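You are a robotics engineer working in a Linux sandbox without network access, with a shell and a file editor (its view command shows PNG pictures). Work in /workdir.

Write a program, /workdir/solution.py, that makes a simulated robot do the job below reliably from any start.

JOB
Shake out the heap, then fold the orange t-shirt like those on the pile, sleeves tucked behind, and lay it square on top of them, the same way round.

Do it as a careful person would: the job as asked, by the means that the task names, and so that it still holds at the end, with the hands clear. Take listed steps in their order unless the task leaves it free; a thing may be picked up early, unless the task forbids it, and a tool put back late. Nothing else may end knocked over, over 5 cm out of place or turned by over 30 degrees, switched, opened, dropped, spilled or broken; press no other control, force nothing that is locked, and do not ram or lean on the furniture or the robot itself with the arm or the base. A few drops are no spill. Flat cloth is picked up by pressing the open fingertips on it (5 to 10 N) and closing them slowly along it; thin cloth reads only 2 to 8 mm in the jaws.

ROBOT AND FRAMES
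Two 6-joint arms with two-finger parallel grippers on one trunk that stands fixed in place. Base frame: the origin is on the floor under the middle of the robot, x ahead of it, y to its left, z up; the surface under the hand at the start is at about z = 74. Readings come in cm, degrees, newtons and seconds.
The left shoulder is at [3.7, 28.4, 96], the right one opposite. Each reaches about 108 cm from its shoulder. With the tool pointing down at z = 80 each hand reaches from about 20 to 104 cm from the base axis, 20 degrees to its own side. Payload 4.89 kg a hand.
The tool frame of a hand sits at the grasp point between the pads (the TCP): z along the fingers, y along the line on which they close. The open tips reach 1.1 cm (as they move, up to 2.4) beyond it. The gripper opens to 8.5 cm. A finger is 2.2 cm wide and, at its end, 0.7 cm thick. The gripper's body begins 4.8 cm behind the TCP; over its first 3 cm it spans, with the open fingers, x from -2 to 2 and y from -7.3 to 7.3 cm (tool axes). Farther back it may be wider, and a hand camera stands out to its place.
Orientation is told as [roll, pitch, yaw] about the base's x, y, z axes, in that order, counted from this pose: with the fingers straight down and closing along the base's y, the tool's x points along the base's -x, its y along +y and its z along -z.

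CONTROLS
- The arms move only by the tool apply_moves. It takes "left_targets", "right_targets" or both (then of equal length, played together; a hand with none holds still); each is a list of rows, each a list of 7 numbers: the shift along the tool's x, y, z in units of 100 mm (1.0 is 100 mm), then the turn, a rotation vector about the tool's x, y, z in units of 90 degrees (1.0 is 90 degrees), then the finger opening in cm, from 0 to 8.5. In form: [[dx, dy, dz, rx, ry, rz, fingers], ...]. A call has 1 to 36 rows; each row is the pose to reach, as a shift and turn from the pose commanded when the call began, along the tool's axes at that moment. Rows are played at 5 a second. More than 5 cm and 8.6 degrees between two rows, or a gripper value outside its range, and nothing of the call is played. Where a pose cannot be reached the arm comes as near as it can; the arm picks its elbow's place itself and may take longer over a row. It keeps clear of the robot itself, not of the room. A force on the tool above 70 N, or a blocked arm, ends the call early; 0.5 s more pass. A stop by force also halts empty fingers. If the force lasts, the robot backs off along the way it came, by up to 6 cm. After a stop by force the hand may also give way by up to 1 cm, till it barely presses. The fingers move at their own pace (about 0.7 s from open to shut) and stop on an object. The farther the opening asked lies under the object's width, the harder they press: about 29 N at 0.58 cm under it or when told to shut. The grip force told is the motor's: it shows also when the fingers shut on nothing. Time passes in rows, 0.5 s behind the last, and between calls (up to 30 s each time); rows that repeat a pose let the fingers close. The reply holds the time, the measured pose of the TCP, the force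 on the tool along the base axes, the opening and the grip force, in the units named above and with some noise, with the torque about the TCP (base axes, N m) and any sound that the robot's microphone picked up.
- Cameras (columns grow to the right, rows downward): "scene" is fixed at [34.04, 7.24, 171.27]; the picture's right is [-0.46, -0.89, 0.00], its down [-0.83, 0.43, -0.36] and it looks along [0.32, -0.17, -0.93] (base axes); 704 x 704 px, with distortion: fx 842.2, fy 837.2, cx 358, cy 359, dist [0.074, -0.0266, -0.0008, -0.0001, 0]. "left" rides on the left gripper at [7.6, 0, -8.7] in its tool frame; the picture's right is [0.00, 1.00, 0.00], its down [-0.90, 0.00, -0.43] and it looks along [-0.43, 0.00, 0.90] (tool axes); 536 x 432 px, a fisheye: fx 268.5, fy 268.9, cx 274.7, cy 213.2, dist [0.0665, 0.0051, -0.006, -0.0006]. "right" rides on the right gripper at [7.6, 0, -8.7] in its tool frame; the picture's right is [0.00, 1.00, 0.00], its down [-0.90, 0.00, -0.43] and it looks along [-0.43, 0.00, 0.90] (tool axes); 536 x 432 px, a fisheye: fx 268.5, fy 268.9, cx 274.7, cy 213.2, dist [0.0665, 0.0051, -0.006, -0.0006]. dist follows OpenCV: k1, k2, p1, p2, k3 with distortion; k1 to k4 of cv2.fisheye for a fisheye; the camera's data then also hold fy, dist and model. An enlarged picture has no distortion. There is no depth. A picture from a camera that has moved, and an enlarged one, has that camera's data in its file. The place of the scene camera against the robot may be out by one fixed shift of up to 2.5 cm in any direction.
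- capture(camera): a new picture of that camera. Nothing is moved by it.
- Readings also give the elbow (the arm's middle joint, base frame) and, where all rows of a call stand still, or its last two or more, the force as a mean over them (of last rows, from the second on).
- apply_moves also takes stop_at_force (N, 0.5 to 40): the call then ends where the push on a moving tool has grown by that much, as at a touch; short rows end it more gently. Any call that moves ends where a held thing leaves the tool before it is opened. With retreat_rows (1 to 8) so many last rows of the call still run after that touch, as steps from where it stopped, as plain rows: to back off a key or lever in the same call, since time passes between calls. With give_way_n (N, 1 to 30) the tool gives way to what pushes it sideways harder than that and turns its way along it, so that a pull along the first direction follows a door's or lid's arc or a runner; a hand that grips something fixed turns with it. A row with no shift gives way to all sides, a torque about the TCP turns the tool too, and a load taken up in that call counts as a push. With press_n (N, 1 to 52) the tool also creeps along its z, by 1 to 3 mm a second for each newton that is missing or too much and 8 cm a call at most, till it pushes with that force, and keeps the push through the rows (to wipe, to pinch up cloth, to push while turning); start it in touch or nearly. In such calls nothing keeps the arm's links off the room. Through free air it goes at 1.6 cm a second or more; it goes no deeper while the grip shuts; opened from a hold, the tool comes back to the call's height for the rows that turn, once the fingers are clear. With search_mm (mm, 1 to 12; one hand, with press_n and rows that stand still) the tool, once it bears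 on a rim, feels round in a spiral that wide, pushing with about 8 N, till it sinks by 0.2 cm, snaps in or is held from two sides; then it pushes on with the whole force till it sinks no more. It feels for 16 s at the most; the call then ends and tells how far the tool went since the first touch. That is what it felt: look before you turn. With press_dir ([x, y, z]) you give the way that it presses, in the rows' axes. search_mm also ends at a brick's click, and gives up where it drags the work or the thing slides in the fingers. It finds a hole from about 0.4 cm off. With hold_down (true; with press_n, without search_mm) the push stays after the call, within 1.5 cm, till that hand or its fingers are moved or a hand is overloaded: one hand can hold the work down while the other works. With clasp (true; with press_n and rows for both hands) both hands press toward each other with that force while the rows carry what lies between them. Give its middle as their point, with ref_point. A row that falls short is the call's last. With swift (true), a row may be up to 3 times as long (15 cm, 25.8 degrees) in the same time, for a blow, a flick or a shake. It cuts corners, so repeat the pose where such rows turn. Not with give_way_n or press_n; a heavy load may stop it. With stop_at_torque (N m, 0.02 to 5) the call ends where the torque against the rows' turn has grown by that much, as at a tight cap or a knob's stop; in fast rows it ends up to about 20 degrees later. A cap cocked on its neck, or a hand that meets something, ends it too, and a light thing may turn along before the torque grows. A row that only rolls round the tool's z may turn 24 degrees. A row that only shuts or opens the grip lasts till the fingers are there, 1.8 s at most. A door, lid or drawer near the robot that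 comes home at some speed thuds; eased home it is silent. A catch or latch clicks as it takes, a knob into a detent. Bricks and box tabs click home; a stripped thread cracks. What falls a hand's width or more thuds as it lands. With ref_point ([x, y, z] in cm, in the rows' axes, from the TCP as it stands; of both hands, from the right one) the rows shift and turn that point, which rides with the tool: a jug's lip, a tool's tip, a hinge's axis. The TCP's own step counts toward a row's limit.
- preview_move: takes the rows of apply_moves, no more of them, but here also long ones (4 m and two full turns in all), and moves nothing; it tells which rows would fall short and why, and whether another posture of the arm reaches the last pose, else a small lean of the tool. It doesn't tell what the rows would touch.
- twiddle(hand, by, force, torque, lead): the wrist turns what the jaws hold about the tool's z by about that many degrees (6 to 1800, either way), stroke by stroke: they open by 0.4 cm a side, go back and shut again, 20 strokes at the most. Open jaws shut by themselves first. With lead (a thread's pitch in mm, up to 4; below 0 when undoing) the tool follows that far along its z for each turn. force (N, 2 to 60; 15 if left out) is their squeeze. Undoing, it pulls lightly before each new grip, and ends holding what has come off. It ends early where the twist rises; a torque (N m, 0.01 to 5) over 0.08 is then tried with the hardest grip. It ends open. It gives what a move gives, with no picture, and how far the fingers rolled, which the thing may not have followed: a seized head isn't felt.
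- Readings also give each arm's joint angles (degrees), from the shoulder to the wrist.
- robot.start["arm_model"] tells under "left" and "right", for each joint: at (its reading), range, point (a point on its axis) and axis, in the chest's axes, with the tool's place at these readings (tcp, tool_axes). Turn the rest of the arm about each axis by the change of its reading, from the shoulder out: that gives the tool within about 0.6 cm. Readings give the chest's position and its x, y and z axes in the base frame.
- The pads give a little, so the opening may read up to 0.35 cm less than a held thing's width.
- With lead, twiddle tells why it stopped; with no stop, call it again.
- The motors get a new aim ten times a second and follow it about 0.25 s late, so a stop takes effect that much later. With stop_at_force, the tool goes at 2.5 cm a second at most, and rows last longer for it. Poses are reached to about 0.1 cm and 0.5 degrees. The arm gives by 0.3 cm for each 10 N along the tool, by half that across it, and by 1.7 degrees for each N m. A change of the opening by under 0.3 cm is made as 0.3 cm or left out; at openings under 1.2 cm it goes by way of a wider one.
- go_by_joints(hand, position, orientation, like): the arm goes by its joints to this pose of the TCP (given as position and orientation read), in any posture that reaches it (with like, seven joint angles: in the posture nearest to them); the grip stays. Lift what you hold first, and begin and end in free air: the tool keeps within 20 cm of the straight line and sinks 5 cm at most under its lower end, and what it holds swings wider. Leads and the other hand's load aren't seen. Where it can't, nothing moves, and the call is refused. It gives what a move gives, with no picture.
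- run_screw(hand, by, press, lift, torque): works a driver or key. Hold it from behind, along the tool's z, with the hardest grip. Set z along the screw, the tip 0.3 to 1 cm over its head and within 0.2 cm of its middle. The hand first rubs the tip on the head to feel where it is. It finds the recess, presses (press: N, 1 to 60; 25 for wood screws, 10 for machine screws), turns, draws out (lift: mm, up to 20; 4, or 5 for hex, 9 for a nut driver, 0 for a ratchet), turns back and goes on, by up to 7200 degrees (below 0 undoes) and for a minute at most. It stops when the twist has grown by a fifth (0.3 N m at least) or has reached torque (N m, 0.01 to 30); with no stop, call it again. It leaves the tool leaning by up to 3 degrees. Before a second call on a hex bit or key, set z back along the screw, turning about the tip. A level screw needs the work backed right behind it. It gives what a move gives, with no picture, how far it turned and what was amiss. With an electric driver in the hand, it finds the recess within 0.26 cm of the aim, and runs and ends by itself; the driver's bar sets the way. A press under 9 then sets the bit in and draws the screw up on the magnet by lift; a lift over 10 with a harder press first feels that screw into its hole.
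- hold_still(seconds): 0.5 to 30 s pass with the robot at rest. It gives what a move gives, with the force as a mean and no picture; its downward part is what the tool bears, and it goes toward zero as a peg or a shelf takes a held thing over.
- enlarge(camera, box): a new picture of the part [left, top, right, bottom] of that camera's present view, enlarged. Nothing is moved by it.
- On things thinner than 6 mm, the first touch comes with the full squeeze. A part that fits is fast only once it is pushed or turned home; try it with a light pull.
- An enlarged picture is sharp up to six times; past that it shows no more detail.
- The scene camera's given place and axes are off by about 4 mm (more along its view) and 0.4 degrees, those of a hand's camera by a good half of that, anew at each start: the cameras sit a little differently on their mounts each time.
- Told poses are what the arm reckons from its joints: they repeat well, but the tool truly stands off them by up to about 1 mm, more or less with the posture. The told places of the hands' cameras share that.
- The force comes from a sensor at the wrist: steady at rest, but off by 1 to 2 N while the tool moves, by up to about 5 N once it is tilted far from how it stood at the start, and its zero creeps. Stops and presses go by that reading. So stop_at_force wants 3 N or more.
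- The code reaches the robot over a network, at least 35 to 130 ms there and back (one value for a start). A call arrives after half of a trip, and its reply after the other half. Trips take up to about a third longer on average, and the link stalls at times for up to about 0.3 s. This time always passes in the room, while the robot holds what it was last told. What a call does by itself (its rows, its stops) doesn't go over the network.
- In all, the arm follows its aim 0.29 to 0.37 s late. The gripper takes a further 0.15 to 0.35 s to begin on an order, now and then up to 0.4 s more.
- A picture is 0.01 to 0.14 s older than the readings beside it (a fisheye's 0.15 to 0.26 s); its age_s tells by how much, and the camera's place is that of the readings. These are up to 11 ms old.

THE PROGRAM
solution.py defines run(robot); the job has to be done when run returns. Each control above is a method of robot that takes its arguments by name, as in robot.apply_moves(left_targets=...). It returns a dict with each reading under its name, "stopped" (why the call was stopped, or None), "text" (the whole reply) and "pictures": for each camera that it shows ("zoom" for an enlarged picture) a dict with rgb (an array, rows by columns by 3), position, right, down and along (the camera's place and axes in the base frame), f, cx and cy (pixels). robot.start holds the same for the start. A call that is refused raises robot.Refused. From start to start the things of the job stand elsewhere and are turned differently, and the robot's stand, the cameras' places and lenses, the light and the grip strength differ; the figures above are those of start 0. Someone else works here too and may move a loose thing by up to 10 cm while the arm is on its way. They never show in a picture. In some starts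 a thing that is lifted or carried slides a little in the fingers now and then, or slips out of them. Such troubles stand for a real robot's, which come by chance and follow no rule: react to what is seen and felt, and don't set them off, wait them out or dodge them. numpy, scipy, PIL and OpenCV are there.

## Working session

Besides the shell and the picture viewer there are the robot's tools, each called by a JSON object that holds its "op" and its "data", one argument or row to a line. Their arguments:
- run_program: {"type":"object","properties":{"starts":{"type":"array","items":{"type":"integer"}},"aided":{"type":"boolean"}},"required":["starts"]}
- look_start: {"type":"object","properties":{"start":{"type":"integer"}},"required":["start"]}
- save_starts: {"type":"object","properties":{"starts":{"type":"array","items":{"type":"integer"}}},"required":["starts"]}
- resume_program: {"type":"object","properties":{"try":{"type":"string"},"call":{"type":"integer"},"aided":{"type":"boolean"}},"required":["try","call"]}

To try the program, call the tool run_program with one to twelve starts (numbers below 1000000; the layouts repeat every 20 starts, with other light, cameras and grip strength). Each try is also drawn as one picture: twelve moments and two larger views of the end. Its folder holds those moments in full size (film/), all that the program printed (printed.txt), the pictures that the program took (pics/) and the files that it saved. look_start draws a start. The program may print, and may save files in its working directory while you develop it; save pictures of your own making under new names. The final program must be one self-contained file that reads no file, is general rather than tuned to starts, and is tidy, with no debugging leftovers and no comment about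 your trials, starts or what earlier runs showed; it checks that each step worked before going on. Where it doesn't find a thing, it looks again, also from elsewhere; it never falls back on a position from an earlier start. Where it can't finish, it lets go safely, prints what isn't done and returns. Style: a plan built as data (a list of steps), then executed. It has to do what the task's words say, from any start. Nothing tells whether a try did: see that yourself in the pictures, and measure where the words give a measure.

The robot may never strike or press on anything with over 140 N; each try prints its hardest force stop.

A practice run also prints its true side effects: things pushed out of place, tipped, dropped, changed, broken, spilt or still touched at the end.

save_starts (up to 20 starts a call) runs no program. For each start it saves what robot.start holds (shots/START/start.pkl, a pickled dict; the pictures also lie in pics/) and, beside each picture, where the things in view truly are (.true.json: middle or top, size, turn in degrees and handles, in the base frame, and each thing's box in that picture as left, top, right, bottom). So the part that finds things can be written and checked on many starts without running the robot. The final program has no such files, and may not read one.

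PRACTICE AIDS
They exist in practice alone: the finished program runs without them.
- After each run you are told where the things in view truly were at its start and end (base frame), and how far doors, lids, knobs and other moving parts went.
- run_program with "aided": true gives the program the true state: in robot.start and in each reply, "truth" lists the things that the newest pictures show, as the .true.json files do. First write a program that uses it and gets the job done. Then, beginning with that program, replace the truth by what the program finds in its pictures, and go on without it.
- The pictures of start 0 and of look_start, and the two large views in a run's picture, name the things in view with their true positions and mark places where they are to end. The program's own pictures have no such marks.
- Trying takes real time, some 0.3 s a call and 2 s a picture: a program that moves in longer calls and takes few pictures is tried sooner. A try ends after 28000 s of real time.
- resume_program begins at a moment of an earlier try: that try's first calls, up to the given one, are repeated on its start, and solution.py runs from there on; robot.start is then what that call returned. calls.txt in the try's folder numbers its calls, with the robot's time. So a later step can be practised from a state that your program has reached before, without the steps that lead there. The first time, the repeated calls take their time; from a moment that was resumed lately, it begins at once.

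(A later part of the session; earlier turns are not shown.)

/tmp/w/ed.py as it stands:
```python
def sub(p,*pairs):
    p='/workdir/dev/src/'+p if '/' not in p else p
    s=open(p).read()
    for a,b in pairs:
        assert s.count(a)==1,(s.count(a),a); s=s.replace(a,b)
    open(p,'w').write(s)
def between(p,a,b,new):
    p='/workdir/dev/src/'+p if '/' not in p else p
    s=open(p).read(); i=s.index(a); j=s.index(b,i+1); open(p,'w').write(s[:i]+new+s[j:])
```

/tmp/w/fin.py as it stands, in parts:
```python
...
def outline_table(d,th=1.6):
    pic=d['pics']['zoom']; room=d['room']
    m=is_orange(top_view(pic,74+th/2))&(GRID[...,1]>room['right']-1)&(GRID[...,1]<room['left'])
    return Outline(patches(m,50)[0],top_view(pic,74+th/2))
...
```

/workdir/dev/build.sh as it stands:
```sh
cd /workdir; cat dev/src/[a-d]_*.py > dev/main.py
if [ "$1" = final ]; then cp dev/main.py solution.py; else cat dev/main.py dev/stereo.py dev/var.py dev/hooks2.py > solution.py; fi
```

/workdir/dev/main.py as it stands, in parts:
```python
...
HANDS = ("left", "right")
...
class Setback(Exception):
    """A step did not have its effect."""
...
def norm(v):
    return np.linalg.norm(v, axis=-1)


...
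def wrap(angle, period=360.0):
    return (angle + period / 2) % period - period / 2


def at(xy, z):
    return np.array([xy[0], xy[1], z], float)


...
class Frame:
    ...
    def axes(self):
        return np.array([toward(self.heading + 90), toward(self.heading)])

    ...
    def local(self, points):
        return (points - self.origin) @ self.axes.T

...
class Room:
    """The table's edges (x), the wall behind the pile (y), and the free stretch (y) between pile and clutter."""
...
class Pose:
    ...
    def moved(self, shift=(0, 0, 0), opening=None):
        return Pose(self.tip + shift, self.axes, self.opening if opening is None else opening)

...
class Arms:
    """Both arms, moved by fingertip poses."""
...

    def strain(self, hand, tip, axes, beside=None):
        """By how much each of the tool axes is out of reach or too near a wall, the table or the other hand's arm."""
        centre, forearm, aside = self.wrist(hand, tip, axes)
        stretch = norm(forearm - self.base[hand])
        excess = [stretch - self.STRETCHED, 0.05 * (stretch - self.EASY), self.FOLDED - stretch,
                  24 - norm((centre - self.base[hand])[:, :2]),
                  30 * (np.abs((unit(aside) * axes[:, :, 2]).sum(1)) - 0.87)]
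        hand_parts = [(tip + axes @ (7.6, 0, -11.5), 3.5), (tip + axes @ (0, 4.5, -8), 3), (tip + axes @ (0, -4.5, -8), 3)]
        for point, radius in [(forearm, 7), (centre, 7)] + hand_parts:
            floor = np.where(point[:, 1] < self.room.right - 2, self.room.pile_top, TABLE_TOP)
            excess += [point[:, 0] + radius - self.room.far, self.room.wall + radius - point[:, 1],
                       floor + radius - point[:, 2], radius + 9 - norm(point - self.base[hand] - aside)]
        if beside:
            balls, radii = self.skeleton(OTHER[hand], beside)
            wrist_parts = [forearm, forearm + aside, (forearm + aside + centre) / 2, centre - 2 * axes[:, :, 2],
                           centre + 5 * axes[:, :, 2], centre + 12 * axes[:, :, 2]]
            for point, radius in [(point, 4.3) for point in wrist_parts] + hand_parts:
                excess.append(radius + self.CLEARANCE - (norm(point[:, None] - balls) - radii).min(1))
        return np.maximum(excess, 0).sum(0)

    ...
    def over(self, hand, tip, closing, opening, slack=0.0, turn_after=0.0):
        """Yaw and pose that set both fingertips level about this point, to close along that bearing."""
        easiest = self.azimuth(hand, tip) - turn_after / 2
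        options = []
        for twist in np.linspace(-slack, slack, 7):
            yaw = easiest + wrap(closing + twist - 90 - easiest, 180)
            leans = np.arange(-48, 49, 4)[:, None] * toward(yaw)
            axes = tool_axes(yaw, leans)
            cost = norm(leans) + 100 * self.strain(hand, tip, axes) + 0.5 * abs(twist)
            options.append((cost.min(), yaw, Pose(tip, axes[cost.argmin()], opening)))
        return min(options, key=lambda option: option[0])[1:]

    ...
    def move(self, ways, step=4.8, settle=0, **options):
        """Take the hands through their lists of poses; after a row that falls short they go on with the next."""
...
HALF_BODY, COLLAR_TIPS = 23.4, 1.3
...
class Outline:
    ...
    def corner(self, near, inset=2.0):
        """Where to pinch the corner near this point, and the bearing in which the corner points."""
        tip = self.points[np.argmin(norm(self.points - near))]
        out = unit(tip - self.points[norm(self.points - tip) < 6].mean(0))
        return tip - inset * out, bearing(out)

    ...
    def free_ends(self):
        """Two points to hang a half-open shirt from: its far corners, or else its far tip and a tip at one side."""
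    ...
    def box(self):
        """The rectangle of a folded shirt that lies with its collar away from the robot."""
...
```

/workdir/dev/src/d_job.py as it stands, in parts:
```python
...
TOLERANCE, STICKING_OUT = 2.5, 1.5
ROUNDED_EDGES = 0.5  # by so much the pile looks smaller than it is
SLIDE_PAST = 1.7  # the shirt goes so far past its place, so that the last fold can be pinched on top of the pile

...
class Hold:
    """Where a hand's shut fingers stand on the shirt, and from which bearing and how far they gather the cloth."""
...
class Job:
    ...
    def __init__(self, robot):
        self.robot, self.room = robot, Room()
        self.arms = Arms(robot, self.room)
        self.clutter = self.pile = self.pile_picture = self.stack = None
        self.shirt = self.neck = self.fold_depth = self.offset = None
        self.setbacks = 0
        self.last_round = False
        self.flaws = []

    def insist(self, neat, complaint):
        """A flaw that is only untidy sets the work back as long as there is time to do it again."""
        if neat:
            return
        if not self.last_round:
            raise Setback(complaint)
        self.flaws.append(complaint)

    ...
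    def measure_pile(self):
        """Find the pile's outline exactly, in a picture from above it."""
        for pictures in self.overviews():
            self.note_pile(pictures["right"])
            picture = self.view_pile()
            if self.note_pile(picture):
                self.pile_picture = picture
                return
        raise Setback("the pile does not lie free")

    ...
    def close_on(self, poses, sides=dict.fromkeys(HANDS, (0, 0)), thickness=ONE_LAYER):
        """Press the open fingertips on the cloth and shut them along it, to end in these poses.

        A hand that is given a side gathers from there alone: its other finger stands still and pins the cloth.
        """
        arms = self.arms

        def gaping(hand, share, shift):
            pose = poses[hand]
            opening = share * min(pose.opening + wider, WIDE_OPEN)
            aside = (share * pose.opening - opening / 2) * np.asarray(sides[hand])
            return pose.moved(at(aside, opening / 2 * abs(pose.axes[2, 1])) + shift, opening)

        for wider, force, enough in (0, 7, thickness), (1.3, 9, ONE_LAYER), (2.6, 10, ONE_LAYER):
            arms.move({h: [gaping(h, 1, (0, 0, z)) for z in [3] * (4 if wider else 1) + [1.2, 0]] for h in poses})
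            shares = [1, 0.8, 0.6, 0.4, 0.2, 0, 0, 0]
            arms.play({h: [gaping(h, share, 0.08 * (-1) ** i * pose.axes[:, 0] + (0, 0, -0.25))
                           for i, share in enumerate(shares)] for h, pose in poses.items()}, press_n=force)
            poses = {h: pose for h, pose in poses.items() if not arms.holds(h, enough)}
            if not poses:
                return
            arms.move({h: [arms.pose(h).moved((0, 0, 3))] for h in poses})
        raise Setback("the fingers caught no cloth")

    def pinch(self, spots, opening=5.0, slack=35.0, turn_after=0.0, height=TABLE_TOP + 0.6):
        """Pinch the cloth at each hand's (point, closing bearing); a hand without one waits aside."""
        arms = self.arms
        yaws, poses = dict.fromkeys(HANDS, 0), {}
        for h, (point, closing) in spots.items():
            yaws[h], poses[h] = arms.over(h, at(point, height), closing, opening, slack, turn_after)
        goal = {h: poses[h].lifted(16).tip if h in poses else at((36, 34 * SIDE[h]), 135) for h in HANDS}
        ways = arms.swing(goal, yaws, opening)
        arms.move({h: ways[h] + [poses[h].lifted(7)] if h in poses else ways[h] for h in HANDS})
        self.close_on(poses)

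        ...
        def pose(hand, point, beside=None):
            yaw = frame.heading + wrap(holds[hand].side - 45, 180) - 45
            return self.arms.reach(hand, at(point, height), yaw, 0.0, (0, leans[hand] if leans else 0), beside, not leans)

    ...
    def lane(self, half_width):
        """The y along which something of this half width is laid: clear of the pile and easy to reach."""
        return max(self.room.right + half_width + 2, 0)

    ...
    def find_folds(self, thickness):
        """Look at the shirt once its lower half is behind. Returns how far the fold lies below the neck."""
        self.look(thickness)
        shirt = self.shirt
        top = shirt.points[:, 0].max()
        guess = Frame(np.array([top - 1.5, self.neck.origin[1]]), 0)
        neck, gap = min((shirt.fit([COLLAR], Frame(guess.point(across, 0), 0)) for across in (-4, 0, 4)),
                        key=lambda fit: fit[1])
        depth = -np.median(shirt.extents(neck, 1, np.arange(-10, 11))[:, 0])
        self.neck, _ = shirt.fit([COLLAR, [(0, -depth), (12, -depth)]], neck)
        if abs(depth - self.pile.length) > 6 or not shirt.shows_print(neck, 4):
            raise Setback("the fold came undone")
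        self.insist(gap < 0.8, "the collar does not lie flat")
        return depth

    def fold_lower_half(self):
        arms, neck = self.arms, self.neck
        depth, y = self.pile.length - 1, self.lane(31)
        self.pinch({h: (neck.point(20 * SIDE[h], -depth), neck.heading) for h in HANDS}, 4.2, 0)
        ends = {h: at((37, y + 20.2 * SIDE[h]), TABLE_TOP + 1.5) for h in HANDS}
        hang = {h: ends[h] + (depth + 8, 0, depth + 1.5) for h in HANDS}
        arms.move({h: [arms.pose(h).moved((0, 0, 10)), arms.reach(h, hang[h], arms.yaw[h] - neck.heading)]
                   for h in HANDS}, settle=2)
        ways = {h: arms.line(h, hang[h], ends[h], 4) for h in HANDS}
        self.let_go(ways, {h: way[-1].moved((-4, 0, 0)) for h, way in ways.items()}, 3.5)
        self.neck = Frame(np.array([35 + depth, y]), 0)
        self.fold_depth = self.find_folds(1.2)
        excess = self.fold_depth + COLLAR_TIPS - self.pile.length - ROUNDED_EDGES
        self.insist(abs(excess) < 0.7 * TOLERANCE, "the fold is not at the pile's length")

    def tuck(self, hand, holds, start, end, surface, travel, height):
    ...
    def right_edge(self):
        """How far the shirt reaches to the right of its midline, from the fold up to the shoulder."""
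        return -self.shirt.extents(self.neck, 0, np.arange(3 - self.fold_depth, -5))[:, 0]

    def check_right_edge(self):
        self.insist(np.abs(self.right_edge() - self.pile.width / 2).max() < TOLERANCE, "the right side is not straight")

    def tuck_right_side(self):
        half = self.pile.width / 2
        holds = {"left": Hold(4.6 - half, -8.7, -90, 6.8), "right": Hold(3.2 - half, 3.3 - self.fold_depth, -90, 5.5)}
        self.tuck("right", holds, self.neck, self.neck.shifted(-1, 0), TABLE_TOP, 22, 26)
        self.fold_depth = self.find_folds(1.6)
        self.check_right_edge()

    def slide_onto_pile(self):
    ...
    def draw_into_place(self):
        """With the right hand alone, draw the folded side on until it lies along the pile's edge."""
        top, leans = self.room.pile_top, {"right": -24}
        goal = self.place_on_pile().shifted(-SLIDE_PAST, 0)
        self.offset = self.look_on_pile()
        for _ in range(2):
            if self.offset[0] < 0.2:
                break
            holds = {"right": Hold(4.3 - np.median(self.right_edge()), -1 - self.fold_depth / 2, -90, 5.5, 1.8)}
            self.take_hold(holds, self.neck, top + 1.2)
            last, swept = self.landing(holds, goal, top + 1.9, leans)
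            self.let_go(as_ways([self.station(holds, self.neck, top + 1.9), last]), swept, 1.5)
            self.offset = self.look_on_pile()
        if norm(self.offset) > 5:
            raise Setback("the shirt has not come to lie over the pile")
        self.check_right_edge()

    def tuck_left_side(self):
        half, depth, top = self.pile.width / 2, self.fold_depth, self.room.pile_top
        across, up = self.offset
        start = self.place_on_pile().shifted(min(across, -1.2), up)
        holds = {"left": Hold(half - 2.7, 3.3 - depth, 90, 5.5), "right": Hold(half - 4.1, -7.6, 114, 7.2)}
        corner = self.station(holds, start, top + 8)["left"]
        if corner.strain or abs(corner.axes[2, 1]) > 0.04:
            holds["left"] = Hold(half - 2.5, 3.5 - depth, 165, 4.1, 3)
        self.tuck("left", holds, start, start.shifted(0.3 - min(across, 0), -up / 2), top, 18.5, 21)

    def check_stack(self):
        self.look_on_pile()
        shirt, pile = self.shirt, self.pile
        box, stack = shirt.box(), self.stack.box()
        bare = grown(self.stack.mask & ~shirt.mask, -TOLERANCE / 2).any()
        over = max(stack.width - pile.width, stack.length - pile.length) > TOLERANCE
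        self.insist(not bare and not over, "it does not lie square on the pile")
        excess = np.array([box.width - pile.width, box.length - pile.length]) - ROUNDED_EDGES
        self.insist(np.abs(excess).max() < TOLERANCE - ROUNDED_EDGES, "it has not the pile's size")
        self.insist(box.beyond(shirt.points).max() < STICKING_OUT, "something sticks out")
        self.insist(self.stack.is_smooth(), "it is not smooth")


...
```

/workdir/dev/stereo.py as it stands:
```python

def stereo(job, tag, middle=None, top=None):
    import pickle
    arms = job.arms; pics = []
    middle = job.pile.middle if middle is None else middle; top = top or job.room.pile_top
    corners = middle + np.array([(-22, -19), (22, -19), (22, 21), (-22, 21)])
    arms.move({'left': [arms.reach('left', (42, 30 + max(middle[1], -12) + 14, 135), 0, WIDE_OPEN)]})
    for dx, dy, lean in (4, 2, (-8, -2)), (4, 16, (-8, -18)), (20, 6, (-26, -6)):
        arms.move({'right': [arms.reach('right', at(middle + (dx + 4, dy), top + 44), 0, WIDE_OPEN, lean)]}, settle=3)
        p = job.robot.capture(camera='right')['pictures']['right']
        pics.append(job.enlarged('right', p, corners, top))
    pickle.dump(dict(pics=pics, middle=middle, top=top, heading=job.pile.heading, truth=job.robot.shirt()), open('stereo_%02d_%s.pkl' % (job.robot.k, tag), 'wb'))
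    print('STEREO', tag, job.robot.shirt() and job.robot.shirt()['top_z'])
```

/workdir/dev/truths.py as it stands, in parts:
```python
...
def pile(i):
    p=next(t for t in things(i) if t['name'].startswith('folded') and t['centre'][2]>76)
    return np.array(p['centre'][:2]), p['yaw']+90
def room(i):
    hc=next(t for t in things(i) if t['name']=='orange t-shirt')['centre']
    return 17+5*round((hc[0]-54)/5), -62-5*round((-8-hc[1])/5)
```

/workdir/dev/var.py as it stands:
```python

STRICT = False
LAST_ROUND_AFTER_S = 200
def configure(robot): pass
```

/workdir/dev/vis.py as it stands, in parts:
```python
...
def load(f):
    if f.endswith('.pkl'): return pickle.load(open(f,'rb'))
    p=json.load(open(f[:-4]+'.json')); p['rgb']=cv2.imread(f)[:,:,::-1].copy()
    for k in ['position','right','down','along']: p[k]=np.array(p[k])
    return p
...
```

View /tmp/w/a.png

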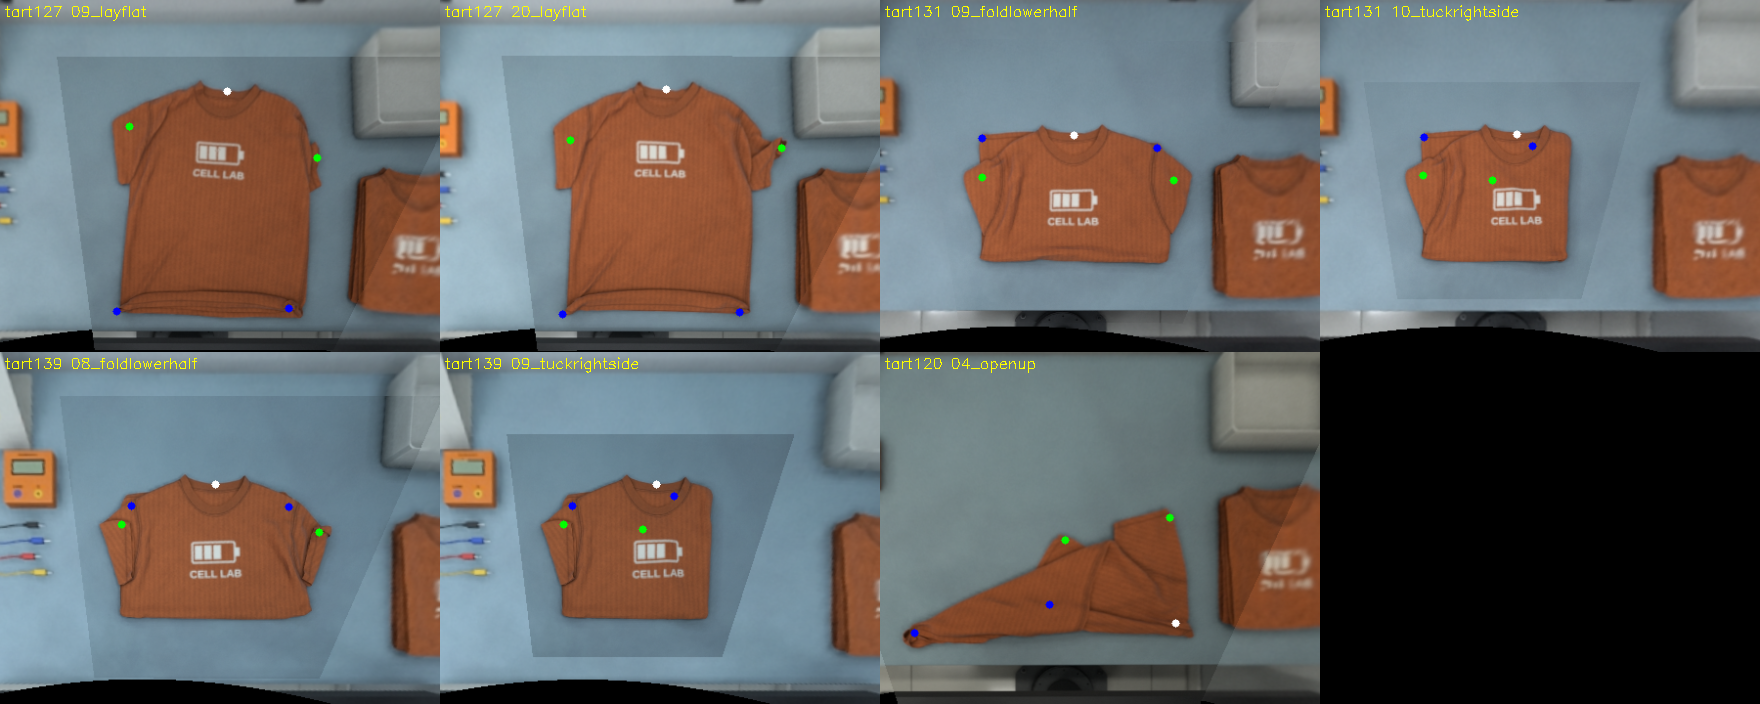

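```bash
cd /workdir; cp -r dev/src dev/src_v040; python3 - <<'E'
import sys; sys.path.insert(0,'/tmp/w')
from ed import *
sub('dev/src/b_arms.py',
('''    def strain(self, hand, tip, axes, beside=None):''','''    @staticmethod
    def hand_parts(tip, axes):
        """For each of the tool axes: the hand's camera and knuckles, as points with their thickness."""
        return [(tip + axes @ (7.6, 0, -11.5), 3.5), (tip + axes @ (0, 4.5, -8), 3), (tip + axes @ (0, -4.5, -8), 3)]

    def overhang(self, tip, axes):
        """By how much a hand on the table reaches out of the free stretch, for each of the tool axes."""
        excess = [radius - 1.5 + np.maximum(self.room.right - point[:, 1], point[:, 1] - self.room.left)
                  for point, radius in self.hand_parts(tip, axes)]
        return np.maximum(excess, 0).max(0) * (tip[2] < self.room.pile_top)

    def strain(self, hand, tip, axes, beside=None):'''),
('''        hand_parts = [(tip + axes @ (7.6, 0, -11.5), 3.5), (tip + axes @ (0, 4.5, -8), 3), (tip + axes @ (0, -4.5, -8), 3)]
        for point''','''        hand_parts = self.hand_parts(tip, axes)
        for point'''),
('''        for twist in np.linspace(-slack, slack, 7):
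''','''        for twist in range(-84, 85, 12):
'''),
('''            cost = norm(leans) + 100 * self.strain(hand, tip, axes) + 0.5 * abs(twist)
''','''            cost = norm(leans) + 100 * self.strain(hand, tip, axes) + 40 * self.overhang(tip, axes)
            cost += 0.5 * abs(twist) + 2 * max(abs(twist) - slack, 0)
'''))
sub('dev/src/d_job.py',
('''ROUNDED_EDGES = 0.5  # by so much the pile looks smaller than it is
''','''MEASURING_ERROR = 0.6
ROUNDED_EDGES = 1.02  # by this factor the pile is larger than it looks
'''),
("self.clutter = self.pile = self.pile_picture = self.stack = None\n","self.clutter = self.pile = self.pile_picture = self.stack = None\n        self.width = self.length = None\n"),
('''                self.pile_picture = picture
''','''                self.pile_picture = picture
                self.width, self.length = ROUNDED_EDGES * self.pile.width, ROUNDED_EDGES * self.pile.length
'''),
('''            arms.move({h: [gaping(h, 1, (0, 0, z)) for z in [3] * (4 if wider else 1) + [1.2, 0]] for h in poses})
''','''            arms.move({h: [gaping(h, 1, (0, 0, z)) for z in (3, 0)] for h in poses}, stop_at_force=20)
'''),
("arms.move({h: [arms.pose(h).moved((0, 0, 3))] for h in poses})","arms.move({h: [arms.pose(h).moved((0, 0, 3), 2.5)] for h in poses})"),
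("slack=35.0, turn_after=0.0, height","slack=36.0, turn_after=0.0, height"),
("if abs(depth - self.pile.length) > 6","if abs(depth + COLLAR_TIPS - self.length) > 6"),
("depth, y = self.pile.length - 1, self.lane(31)","depth, y = self.length - 1.7, self.lane(31)"),
('''        excess = self.fold_depth + COLLAR_TIPS - self.pile.length - ROUNDED_EDGES
        self.insist(abs(excess) < 0.7 * TOLERANCE, "the fold is not at the pile's length")
''','''        excess = self.fold_depth + COLLAR_TIPS - self.length
        self.insist(abs(excess) < 0.7 * TOLERANCE, "the fold is not at the pile's length")
'''),
('''    def check_right_edge(self):
        self.insist(np.abs(self.right_edge() - self.pile.width / 2).max() < TOLERANCE, "the right side is not straight")

''',''),
('''        half = self.pile.width / 2
        holds = {"left": Hold(4.6 - half, -8.7, -90, 6.8), "right": Hold(3.2 - half, 3.3 - self.fold_depth, -90, 5.5)}
''','''        half = self.width / 2
        holds = {"left": Hold(4.3 - half, -8.7, -90, 6.8), "right": Hold(2.9 - half, 3.3 - self.fold_depth, -90, 5.5)}
'''),
('''        self.fold_depth = self.find_folds(1.6)
        self.check_right_edge()
''','''        self.fold_depth = self.find_folds(1.6)
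        self.insist(np.abs(self.right_edge() - half).max() < TOLERANCE, "the right side is not straight")
'''),
('''to lie over the pile")
        self.check_right_edge()
''','''to lie over the pile")
'''),
("half, depth, top = self.pile.width / 2, self.fold_depth, self.room.pile_top","half, top = self.width / 2, self.room.pile_top"),
('''        holds = {"left": Hold(half - 2.7, 3.3 - depth, 90, 5.5),''','''        fold = max(-self.fold_depth, start.local(self.pile.origin)[1])
        holds = {"left": Hold(half - 2.7, fold + 3, 90, 5.5),'''),
("Hold(half - 2.5, 3.5 - depth, 165, 4.1, 3)","Hold(half - 2.7, fold + 3.4, 165, 4.2, 3)"),
('''        excess = np.array([box.width - pile.width, box.length - pile.length]) - ROUNDED_EDGES
        self.insist(np.abs(excess).max() < TOLERANCE - ROUNDED_EDGES, "it has not the pile's size")
''','''        misfit = max(abs(box.width - self.width), abs(box.length - self.length))
        self.insist(misfit < TOLERANCE - MEASURING_ERROR, "it has not the pile's size")
'''),
)
E
sh dev/build.sh; grep -n "stop_at_force" dev/fake.py; bash /tmp/w/fk.sh 0 7 19 3 14 16 2>&1 | tail -40 | cut -c1-220
cat > /tmp/w/ov.py <<'E'
import sys,glob,pickle; sys.path[:0]=['/workdir/dev','/tmp/w']
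from main import *
import fin
class R: start={'chest position':[0,0,96],'left_opening':8,'right_opening':8,'left_orientation':[0,0,0],'right_orientation':[0,0,0]}
n=0
for f in sorted(glob.glob('/workdir/runs/040_*/look*_layflat.pkl')+glob.glob('/workdir/runs/040_*/look*_openup.pkl')):
    D=pickle.load(open(f,'rb')); o=fin.outline_table(D); a=Arms(R,Room(**D['room']))
    for h,p in zip(HANDS,sorted(o.free_ends(),key=bearing,reverse=True)):
        pt,c=o.corner(p); yaw,pose=a.over(h,at(pt,74.6),c,5,36); n+=1
        lean=np.degrees(np.arccos(-pose.axes[2,2])); tw=wrap(yaw+90-c,180)
        if lean>1 or abs(tw)>1: print(f[-30:],h,pt.round(1),'room %.0f %.0f'%(a.room.right,a.room.left),'twist %.0f lean %.0f over %.1f'%(tw,lean,a.overhang(pose.tip,pose.axes[None])[0]))
print(n)
E
python3 /tmp/w/ov.py
```

```text
29:        if 'stop_at_force' in kw: n=max(1,n//3)
== 0
AssertionError: (array([-5.62848100e-02,  6.27143912e-02,  5.46062605e-01, -2.08834497e-17,
== 7
AssertionError: (array([8.00000000e-03, 1.71542948e-15, 5.25000000e-01, 0.00000000e+00,
== 19
AssertionError: (array([8.00000000e-03, 1.64592619e-15, 5.25000000e-01, 0.00000000e+00,
== 3
FLAW the fold is not at the pile's length
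AssertionError: (array([ 8.00000000e-03, -1.70000000e-01,  5.25000000e-01,  0.00000000e+00,
== 14
AssertionError: (array([-2.04309778e-01,  6.27143912e-02,  5.07189771e-01, -5.81083588e-17,
== 16
AssertionError: (array([ 2.13941524e-01,  1.20528836e-01,  4.99310413e-01,  1.81808926e-17,
040_start120/look04_openup.pkl right [ 31.5 -23.2] room -29 54 twist 0 lean 4 over 0.0
040_start120/look08_openup.pkl right [ 29.7 -22.8] room -29 54 twist 0 lean 8 over 0.0
40_start120/look09_layflat.pkl left [29.2 24.2] room -29 54 twist 0 lean 12 over 0.0
40_start120/look10_layflat.pkl left [30.6 47. ] room -29 54 twist 0 lean 16 over 0.0
40_start120/look11_layflat.pkl left [24.3 44.4] room -29 54 twist 0 lean 36 over 0.0
40_start120/look13_layflat.pkl left [26.1 34. ] room -29 54 twist 0 lean 24 over 0.0
40_start120/look14_layflat.pkl right [ 77.7 -27.3] room -29 54 twist 12 lean 32 over 0.1
040_start124/look04_openup.pkl right [ 29.4 -32.4] room -36 40 twist -48 lean 36 over 0.0
40_start124/look05_layflat.pkl right [ 31.6 -28.5] room -36 40 twist 0 lean 8 over 0.0
040_start125/look04_openup.pkl right [ 25.5 -24.1] room -25 50 twist -24 lean 28 over 0.0
40_start125/look05_layflat.pkl left [26.1 33.1] room -25 50 twist 0 lean 32 over 0.0
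40_start125/look05_layflat.pkl right [87.3 16. ] room -25 50 twist -12 lean 32 over 0.0
040_start126/look04_openup.pkl left [28.2 45.4] room -28 50 twist -60 lean 24 over 0.0
40_start126/look11_layflat.pkl left [86.  -8.5] room -28 50 twist 0 lean 20 over 0.0
40_start126/look11_layflat.pkl right [ 42.4 -26. ] room -28 50 twist -36 lean 24 over 0.1
040_start127/look04_openup.pkl right [ 32.3 -26. ] room -32 49 twist 12 lean 8 over 0.0
40_start127/look08_layflat.pkl left [ 79.4 -13.9] room -32 49 twist 0 lean 4 over 0.0
40_start127/look08_layflat.pkl right [ 36.6 -29.9] room -32 49 twist -36 lean 16 over 0.1
040_start127/look16_openup.pkl left [30.8 42.5] room -34 49 twist 0 lean 16 over 0.0
40_start127/look17_layflat.pkl left [29.4 42. ] room -34 49 twist 0 lean 20 over 0.0
40_start127/look19_layflat.pkl left [ 78.8 -15.7] room -34 49 twist 0 lean 12 over 0.0
40_start127/look19_layflat.pkl right [ 38. -29.] room -34 49 twist -36 lean 0 over 0.0
40_start127/look20_layflat.pkl right [ 65.4 -31.5] room -34 49 twist 12 lean 32 over 0.0
040_start129/look04_openup.pkl left [30.8 44.3] room -30 50 twist -36 lean 16 over 0.1
40_start129/look05_layflat.pkl right [ 73.1 -24.4] room -30 50 twist -12 lean 4 over 0.0
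40_start129/look06_layflat.pkl left [ 81.1 -20.9] room -30 50 twist 36 lean 28 over 0.0
40_start129/look06_layflat.pkl right [ 34.8 -24.6] room -30 50 twist -12 lean 4 over 0.0
40_start129/look07_layflat.pkl right [ 71.8 -25.9] room -30 50 twist 12 lean 20 over 0.0
040_start131/look04_openup.pkl left [30. 48.] room -28 50 twist -60 lean 48 over 0.2
40_start131/look06_layflat.pkl left [31.1 30.9] room -28 50 twist 0 lean 16 over 0.0
40_start131/look06_layflat.pkl right [88.8 12.6] room -28 50 twist 0 lean 32 over 0.0
40_start131/look07_layflat.pkl left [ 81.6 -11.9] room -28 50 twist 0 lean 8 over 0.0
40_start131/look07_layflat.pkl right [ 44.8 -24.9] room -28 50 twist -36 lean 8 over 0.0
040_start131/look14_openup.pkl right [ 26.9 -19.8] room -28 50 twist 12 lean 12 over 0.0
040_start132/look04_openup.pkl right [ 30.4 -25.3] room -32 45 twist 0 lean 8 over 0.0
40_start132/look05_layflat.pkl right [ 77.7 -28.2] room -32 45 twist 12 lean 20 over 0.0
40_start132/look06_layflat.pkl left [ 84.8 -14.1] room -32 45 twist 0 lean 24 over 0.0
40_start132/look06_layflat.pkl right [ 40.1 -26.8] room -32 45 twist -12 lean nan over 0.0
40_start132/look07_layflat.pkl right [ 76.  -27.5] room -32 45 twist 0 lean 8 over 0.0
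040_start134/look04_openup.pkl left [29.5 47. ] room -26 55 twist 0 lean 20 over 0.0
40_start134/look09_layflat.pkl right [ 28.5 -23.8] room -26 55 twist -36 lean 40 over 0.0
40_start134/look10_layflat.pkl right [ 72.3 -25. ] room -26 55 twist 24 lean 40 over 0.0
040_start136/look04_openup.pkl left [30.5 35.7] room -40 40 twist -36 lean 40 over 0.1
40_start136/look07_layflat.pkl left [ 81.3 -16. ] room -40 40 twist 0 lean 20 over 0.0
40_start136/look07_layflat.pkl right [ 32.9 -25.2] room -40 40 twist 0 lean 4 over 0.0
40_start138/look07_layflat.pkl right [ 77.5 -27.6] room -32 45 twist 12 lean 16 over 0.0
040_start139/look04_openup.pkl left [31.  35.8] room -43 40 twist -36 lean 24 over 0.0
40_start139/look06_layflat.pkl right [ 23.1 -33.8] room -43 40 twist 0 lean 32 over 0.0
146/tmp/w/ov.py:10: RuntimeWarning: invalid value encountered in arccos
  lean=np.degrees(np.arccos(-pose.axes[2,2])); tw=wrap(yaw+90-c,180)
```

```bash
cd /workdir; python3 - <<'E'
import sys; sys.path.insert(0,'/tmp/w')
from ed import *
sub('dev/src/b_arms.py',
('''"""By how much a hand on the table reaches out of the free stretch, for each of the tool axes."""''','''"""By how much a hand at the back of the table, where tall things may stand, leaves the free stretch."""'''),
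("(tip[2] < self.room.pile_top)","(tip[2] < self.room.pile_top and 2 * tip[0] > self.room.near + self.room.far)"),
("        return np.maximum(excess, 0).max(0) * (tip[2] < self.room.pile_top and 2 * tip[0] > self.room.near + self.room.far)",
 "        at_the_back = tip[0] > (self.room.near + self.room.far) / 2 and tip[2] < self.room.pile_top\n        return np.maximum(excess, 0).max(0) * at_the_back"))
sub('dev/src/d_job.py',
('''stop_at_force=20)
''','''stop_at_force=20)
            if any(arms.pose(h).tip[2] > gaping(h, 1, (0, 0, 2.5)).tip[2] for h in poses):
                raise Setback("something is in the hand's way")
'''))
sub('dev/fake.py',("if 'stop_at_force' in kw:","if kw.get('stop_at_force',99)<10:"))
E
sh dev/build.sh; bash /tmp/w/fk.sh 0 7 19 3 14 16 2>&1 | tail -40 | cut -c1-220; sed -n '/def close_on/,/def pinch/p' dev/src/d_job.py
```

```text
== 0
FLAW the fold is not at the pile's length
   #107 rows 12 t 248.5 +3.1 real 0 L [37.9, -36.2, 87.4] [0, -24, -90] o4.30  R [63.2, -38.2, 87.4] [-24, 0, 0] o4.30    !! WALL r3 right body 0.7
The shirt lies folded on the pile.
== 7
FLAW the fold is not at the pile's length
   #107 rows 12 t 249.5 +3.1 real 0 L [31.3, -40.1, 87.4] [1, -24, -94] o4.30  R [56.4, -43.5, 87.4] [-24, -1, -3] o4.30    !! WALL r3 right body -0.1
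The shirt lies folded on the pile.
== 19
FLAW the fold is not at the pile's length
   #111 rows 3 t 260.8 +1.3 real 0 R [42.4, -69.0, 81.1] [0, 0, 0] o5.50  {'stop_at_force': 20}  !! WALL r1 right body 0.7
   #112 rows 8 t 263.1 +2.3 real 0 R [42.5, -66.3, 81.2] [0, 0, 0] o0.70  {'press_n': 7}  !! WALL r0 right body 0.7
   #114 rows 7 t 266.9 +2.1 real 0 R [42.0, -68.3, 91.7] [-32, 0, 0] o4.30    !! WALL r3 right body 0.9
The shirt lies folded on the pile.
== 3
FLAW the fold is not at the pile's length
   #113 rows 11 t 262.0 +2.9 real 0 L [44.2, -48.4, 100.9] [-32, -3, 2] o0.70  R [69.7, -49.5, 101.0] [-26, 11, 22] o0.70    !! ARMS r5 w3-w2 1.8
The shirt lies folded on the pile.
== 14
FLAW the fold is not at the pile's length
The shirt lies folded on the pile.
== 16
FLAW the fold is not at the pile's length
   #107 rows 13 t 251.7 +3.3 real 0 L [33.0, -45.6, 87.4] [2, -24, -95] o4.30  R [58.0, -49.4, 87.4] [-24, -2, -4] o4.30    !! ARMS r6 w2-sh 1.4
   #120 rows 11 t 280.8 +2.9 real 0 L [30.8, -62.3, 99.8] [32, -64, -131] o0.70  R [54.4, -69.8, 101.2] [-10, -5, 18] o0.70    !! WALL r8 right body 1.0
The shirt lies folded on the pile.
    def close_on(self, poses, sides=dict.fromkeys(HANDS, (0, 0)), thickness=ONE_LAYER):
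        """Press the open fingertips on the cloth and shut them along it, to end in these poses.

        A hand that is given a side gathers from there alone: its other finger stands still and pins the cloth.
        """
        arms = self.arms

        def gaping(hand, share, shift):
            pose = poses[hand]
            opening = share * min(pose.opening + wider, WIDE_OPEN)
            aside = (share * pose.opening - opening / 2) * np.asarray(sides[hand])
            return pose.moved(at(aside, opening / 2 * abs(pose.axes[2, 1])) + shift, opening)

        for wider, force, enough in (0, 7, thickness), (1.3, 9, ONE_LAYER), (2.6, 10, ONE_LAYER):
            arms.move({h: [gaping(h, 1, (0, 0, z)) for z in (3, 0)] for h in poses}, stop_at_force=20)
            if any(arms.pose(h).tip[2] > gaping(h, 1, (0, 0, 2.5)).tip[2] for h in poses):
                raise Setback("something is in the hand's way")
            shares = [1, 0.8, 0.6, 0.4, 0.2, 0, 0, 0]
            arms.play({h: [gaping(h, share, 0.08 * (-1) ** i * pose.axes[:, 0] + (0, 0, -0.25))
                           for i, share in enumerate(shares)] for h, pose in poses.items()}, press_n=force)
            poses = {h: pose for h, pose in poses.items() if not arms.holds(h, enough)}
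            if not poses:
                return
            arms.move({h: [arms.pose(h).moved((0, 0, 3), 2.5)] for h in poses})
        raise Setback("the fingers caught no cloth")

    def pinch(self, spots, opening=5.0, slack=36.0, turn_after=0.0, height=TABLE_TOP + 0.6):
```

```bash
cd /workdir; printf '\nSTRICT = True\nLAST_ROUND_AFTER_S = 600\ndef configure(robot): pass\n' > dev/var.py; sh dev/build.sh; python3 -m py_compile solution.py
```

```text
(no output)
```

{"op": "run_program", "data": {
  "starts": [159,147,141,142,143,148,150,153,155,157,154,140],
  "aided": true
}}

```text
start 159: the program ran to its end; ended at 317 s after 126 calls; force stops 0; side effects: none; picture: runs/041_start159/film.png
truly, at the start (base frame, cm): orange t-shirt middle [53.2, -21.7, 78.4], its own corners (two of the hem, then the upper outer ends) [[43.8, -22.5, 74.4], [54.3, -19.9, 74.2], [45.2, -34.3, 75.2], [46.3, -15.8, 74.1]], the middle of its top edge [64.1, -24.9, 74.5], 12% lying open; folded orange t-shirt middle [43.8, -59.8, 76.9], turned -88.0 degrees; folded orange t-shirt middle [45.4, -59.2, 74.9], turned -90.0 degrees; white shirt tub middle [83.6, -57.9, 78.2], turned -94.0 degrees
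truly, at the end (base frame, cm): orange t-shirt middle [43.2, -59.6, 79.4], its own corners (two of the hem, then the upper outer ends) [[55.8, -59.3, 78.9], [52.6, -62.0, 80.2], [50.9, -51.7, 78.1], [50.6, -58.9, 78.7]], the middle of its top edge [59.5, -58.1, 78.1], 26% lying open

start 147: the program ran to its end; ended at 463 s after 178 calls; force stops 0; side effects: none; picture: runs/041_start147/film.png
truly, at the start (base frame, cm): orange t-shirt middle [53.2, -14.2, 79.4], its own corners (two of the hem, then the upper outer ends) [[45.0, -10.2, 74.2], [47.5, -12.0, 74.2], [44.4, -19.0, 76.6], [45.5, -18.3, 74.1]], the middle of its top edge [56.2, -15.1, 82.7], 10% lying open; folded orange t-shirt middle [41.3, -49.3, 76.9], turned -93.0 degrees; folded orange t-shirt middle [43.0, -49.3, 74.9], turned -95.0 degrees; white shirt tub middle [79.2, -49.5, 78.2], turned -88.0 degrees
truly, at the end (base frame, cm): orange t-shirt middle [40.2, -50.3, 79.3], its own corners (two of the hem, then the upper outer ends) [[52.9, -48.5, 78.1], [51.6, -58.6, 78.5], [45.9, -49.7, 78.2], [47.4, -50.0, 78.6]], the middle of its top edge [57.2, -51.4, 78.1], 29% lying open

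start 141: the program ran to its end; ended at 392 s after 154 calls; force stops 0; side effects: none; picture: runs/041_start141/film.png
truly, at the start (base frame, cm): orange t-shirt middle [53.2, -11.7, 78.4], its own corners (two of the hem, then the upper outer ends) [[43.8, -12.5, 74.4], [54.2, -9.9, 74.2], [45.2, -24.3, 75.2], [46.3, -5.8, 74.1]], the middle of its top edge [64.1, -14.9, 74.5], 12% lying open; folded orange t-shirt middle [46.0, -46.1, 76.9], turned -95.0 degrees; folded orange t-shirt middle [47.7, -46.4, 74.9], turned -98.0 degrees; white shirt tub middle [81.9, -49.8, 78.2], turned -90.0 degrees
truly, at the end (base frame, cm): orange t-shirt middle [45.1, -47.2, 79.3], its own corners (two of the hem, then the upper outer ends) [[58.7, -46.7, 78.4], [54.2, -51.1, 78.5], [51.1, -41.0, 78.2], [51.8, -50.5, 78.7]], the middle of its top edge [63.2, -47.5, 78.1], 28% lying open

start 142: the program ran to its end; ended at 373 s after 140 calls; force stops 0; side effects: none; picture: runs/041_start142/film.png
truly, at the start (base frame, cm): orange t-shirt middle [53.2, -14.2, 79.4], its own corners (two of the hem, then the upper outer ends) [[45.0, -10.2, 74.2], [47.5, -12.0, 74.2], [44.4, -19.0, 76.6], [45.5, -18.3, 74.1]], the middle of its top edge [56.2, -15.2, 82.7], 10% lying open; folded orange t-shirt middle [40.8, -44.3, 76.9], turned -95.0 degrees; folded orange t-shirt middle [42.4, -44.6, 74.9], turned -98.0 degrees; white shirt tub middle [80.3, -47.9, 78.2], turned -88.0 degrees
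truly, at the end (base frame, cm): orange t-shirt middle [39.4, -44.9, 79.4], its own corners (two of the hem, then the upper outer ends) [[53.0, -45.7, 78.5], [46.7, -56.0, 79.0], [43.8, -41.5, 78.8], [47.8, -45.2, 80.7]], the middle of its top edge [57.0, -45.0, 78.1], 28% lying open

start 143: the program ran to its end; ended at 341 s after 130 calls; force stops 0; side effects: none; picture: runs/041_start143/film.png
truly, at the start (base frame, cm): orange t-shirt middle [63.2, -6.7, 78.4], its own corners (two of the hem, then the upper outer ends) [[53.8, -7.6, 74.4], [64.2, -4.9, 74.2], [55.1, -19.3, 75.2], [56.3, -0.8, 74.1]], the middle of its top edge [74.1, -9.9, 74.5], 12% lying open; folded orange t-shirt middle [57.7, -40.3, 76.9], turned -87.0 degrees; folded orange t-shirt middle [59.2, -39.6, 74.9], turned -90.0 degrees
truly, at the end (base frame, cm): orange t-shirt middle [55.8, -41.7, 79.5], its own corners (two of the hem, then the upper outer ends) [[65.4, -37.7, 78.3], [66.3, -43.1, 79.3], [60.6, -33.5, 78.1], [61.2, -42.4, 79.9]], the middle of its top edge [73.3, -39.1, 78.1], 28% lying open

start 148: the program ran to its end; ended at 533 s after 204 calls; force stops 0; side effects: none; picture: runs/041_start148/film.png
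truly, at the start (base frame, cm): orange t-shirt middle [54.8, -16.3, 78.4], its own corners (two of the hem, then the upper outer ends) [[64.2, -15.4, 74.4], [53.8, -18.1, 74.2], [62.9, -3.7, 75.2], [61.7, -22.2, 74.1]], the middle of its top edge [43.9, -13.1, 74.5], 12% lying open; folded orange t-shirt middle [42.0, -43.7, 76.9], turned -95.0 degrees; folded orange t-shirt middle [43.6, -44.0, 74.9], turned -97.0 degrees; white shirt tub middle [81.4, -49.0, 78.2], turned -100.0 degrees
truly, at the end (base frame, cm): orange t-shirt middle [41.3, -44.1, 79.4], its own corners (two of the hem, then the upper outer ends) [[56.7, -41.8, 78.3], [50.7, -49.1, 78.5], [45.4, -39.4, 78.5], [47.6, -45.5, 80.1]], the middle of its top edge [58.6, -44.6, 78.1], 28% lying open

start 150: the program ran to its end; ended at 326 s after 128 calls; force stops 0; side effects: none; picture: runs/041_start150/film.png
truly, at the start (base frame, cm): orange t-shirt middle [54.8, -8.8, 79.4], its own corners (two of the hem, then the upper outer ends) [[63.0, -12.8, 74.2], [60.5, -11.0, 74.2], [63.6, -4.0, 76.6], [62.5, -4.7, 74.1]], the middle of its top edge [51.8, -7.8, 82.7], 10% lying open; folded orange t-shirt middle [44.0, -40.5, 76.9], turned -87.0 degrees; folded orange t-shirt middle [45.5, -39.8, 74.9], turned -90.0 degrees
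truly, at the end (base frame, cm): orange t-shirt middle [42.8, -41.6, 79.5], its own corners (two of the hem, then the upper outer ends) [[53.0, -41.3, 78.8], [53.6, -45.8, 78.5], [49.3, -34.0, 78.1], [47.1, -39.7, 79.5]], the middle of its top edge [60.9, -40.3, 78.1], 27% lying open

start 153: the program ran to its end; ended at 408 s after 157 calls; force stops 0; side effects: none; picture: runs/041_start153/film.png
truly, at the start (base frame, cm): orange t-shirt middle [53.2, -6.7, 78.4], its own corners (two of the hem, then the upper outer ends) [[43.8, -7.6, 74.4], [54.2, -4.9, 74.2], [45.1, -19.3, 75.2], [46.3, -0.8, 74.1]], the middle of its top edge [64.1, -9.9, 74.5], 12% lying open; folded orange t-shirt middle [41.2, -43.3, 76.9], turned -89.0 degrees; folded orange t-shirt middle [42.9, -42.8, 74.9], turned -91.0 degrees
truly, at the end (base frame, cm): orange t-shirt middle [40.4, -44.1, 79.2], its own corners (two of the hem, then the upper outer ends) [[55.4, -41.0, 78.1], [51.1, -48.7, 78.3], [43.1, -38.7, 78.1], [46.5, -45.7, 79.3]], the middle of its top edge [57.5, -42.7, 78.1], 29% lying open

start 155: the program ran to its end; ended at 844 s after 321 calls; force stops 0; side effects: none; picture: runs/041_start155/film.png
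truly, at the start (base frame, cm): orange t-shirt middle [59.8, -13.8, 79.4], its own corners (two of the hem, then the upper outer ends) [[68.0, -17.7, 74.2], [65.5, -15.9, 74.2], [68.6, -8.9, 76.6], [67.5, -9.7, 74.1]], the middle of its top edge [56.8, -12.8, 82.7], 10% lying open; folded orange t-shirt middle [49.3, -45.6, 76.9], turned -93.0 degrees; folded orange t-shirt middle [51.0, -45.6, 74.9], turned -96.0 degrees; white shirt tub middle [88.3, -47.9, 78.2], turned -91.0 degrees
truly, at the end (base frame, cm): orange t-shirt middle [47.0, -47.1, 79.7], its own corners (two of the hem, then the upper outer ends) [[44.8, -34.8, 78.1], [57.1, -51.6, 78.5], [50.5, -48.9, 79.3], [54.3, -42.5, 78.8]], the middle of its top edge [65.9, -46.9, 78.3], 27% lying open

start 157: the program ran to its end; ended at 644 s after 252 calls; force stops 0; side effects: none; picture: runs/041_start157/film.png
truly, at the start (base frame, cm): orange t-shirt middle [59.8, -8.8, 79.4], its own corners (two of the hem, then the upper outer ends) [[68.0, -12.7, 74.2], [65.5, -10.9, 74.2], [68.6, -3.9, 76.6], [67.5, -4.7, 74.1]], the middle of its top edge [56.8, -7.8, 82.7], 10% lying open; folded orange t-shirt middle [53.4, -43.4, 76.9], turned -91.0 degrees; folded orange t-shirt middle [55.1, -43.2, 74.9], turned -93.0 degrees; white shirt tub middle [90.1, -45.5, 78.2], turned -91.0 degrees
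truly, at the end (base frame, cm): orange t-shirt middle [51.8, -45.5, 79.6], its own corners (two of the hem, then the upper outer ends) [[65.9, -43.4, 78.1], [62.3, -49.2, 78.7], [56.3, -38.5, 78.0], [59.3, -44.5, 81.0]], the middle of its top edge [69.4, -44.9, 78.1], 27% lying open

start 154: the program ran to its end; ended at 367 s after 140 calls; force stops 0; side effects: none; picture: runs/041_start154/film.png
truly, at the start (base frame, cm): orange t-shirt middle [53.2, -9.2, 79.4], its own corners (two of the hem, then the upper outer ends) [[45.0, -5.2, 74.2], [47.5, -7.0, 74.2], [44.4, -14.0, 76.6], [45.5, -13.3, 74.1]], the middle of its top edge [56.2, -10.1, 82.7], 10% lying open; folded orange t-shirt middle [41.9, -42.1, 76.9], turned -88.0 degrees; folded orange t-shirt middle [43.6, -41.5, 74.9], turned -91.0 degrees
truly, at the end (base frame, cm): orange t-shirt middle [40.8, -42.9, 79.3], its own corners (two of the hem, then the upper outer ends) [[54.4, -40.8, 78.1], [51.3, -49.2, 78.4], [45.5, -37.7, 78.0], [49.1, -39.8, 80.1]], the middle of its top edge [58.2, -42.2, 78.1], 28% lying open

start 140: the program ran to its end; ended at 299 s after 118 calls; force stops 0; side effects: none; picture: runs/041_start140/film.png
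truly, at the start (base frame, cm): orange t-shirt middle [58.2, -6.7, 78.4], its own corners (two of the hem, then the upper outer ends) [[48.8, -7.5, 74.4], [59.2, -4.9, 74.2], [50.2, -19.3, 75.2], [51.3, -0.8, 74.1]], the middle of its top edge [69.1, -9.9, 74.5], 12% lying open; folded orange t-shirt middle [50.4, -45.7, 76.9], turned -88.0 degrees; folded orange t-shirt middle [52.0, -45.1, 74.9], turned -90.0 degrees
truly, at the end (base frame, cm): orange t-shirt middle [49.0, -46.2, 79.4], its own corners (two of the hem, then the upper outer ends) [[60.9, -45.4, 78.7], [60.0, -47.9, 78.7], [53.3, -45.5, 79.5], [53.8, -44.0, 80.0]], the middle of its top edge [66.8, -44.0, 78.1], 27% lying open
```

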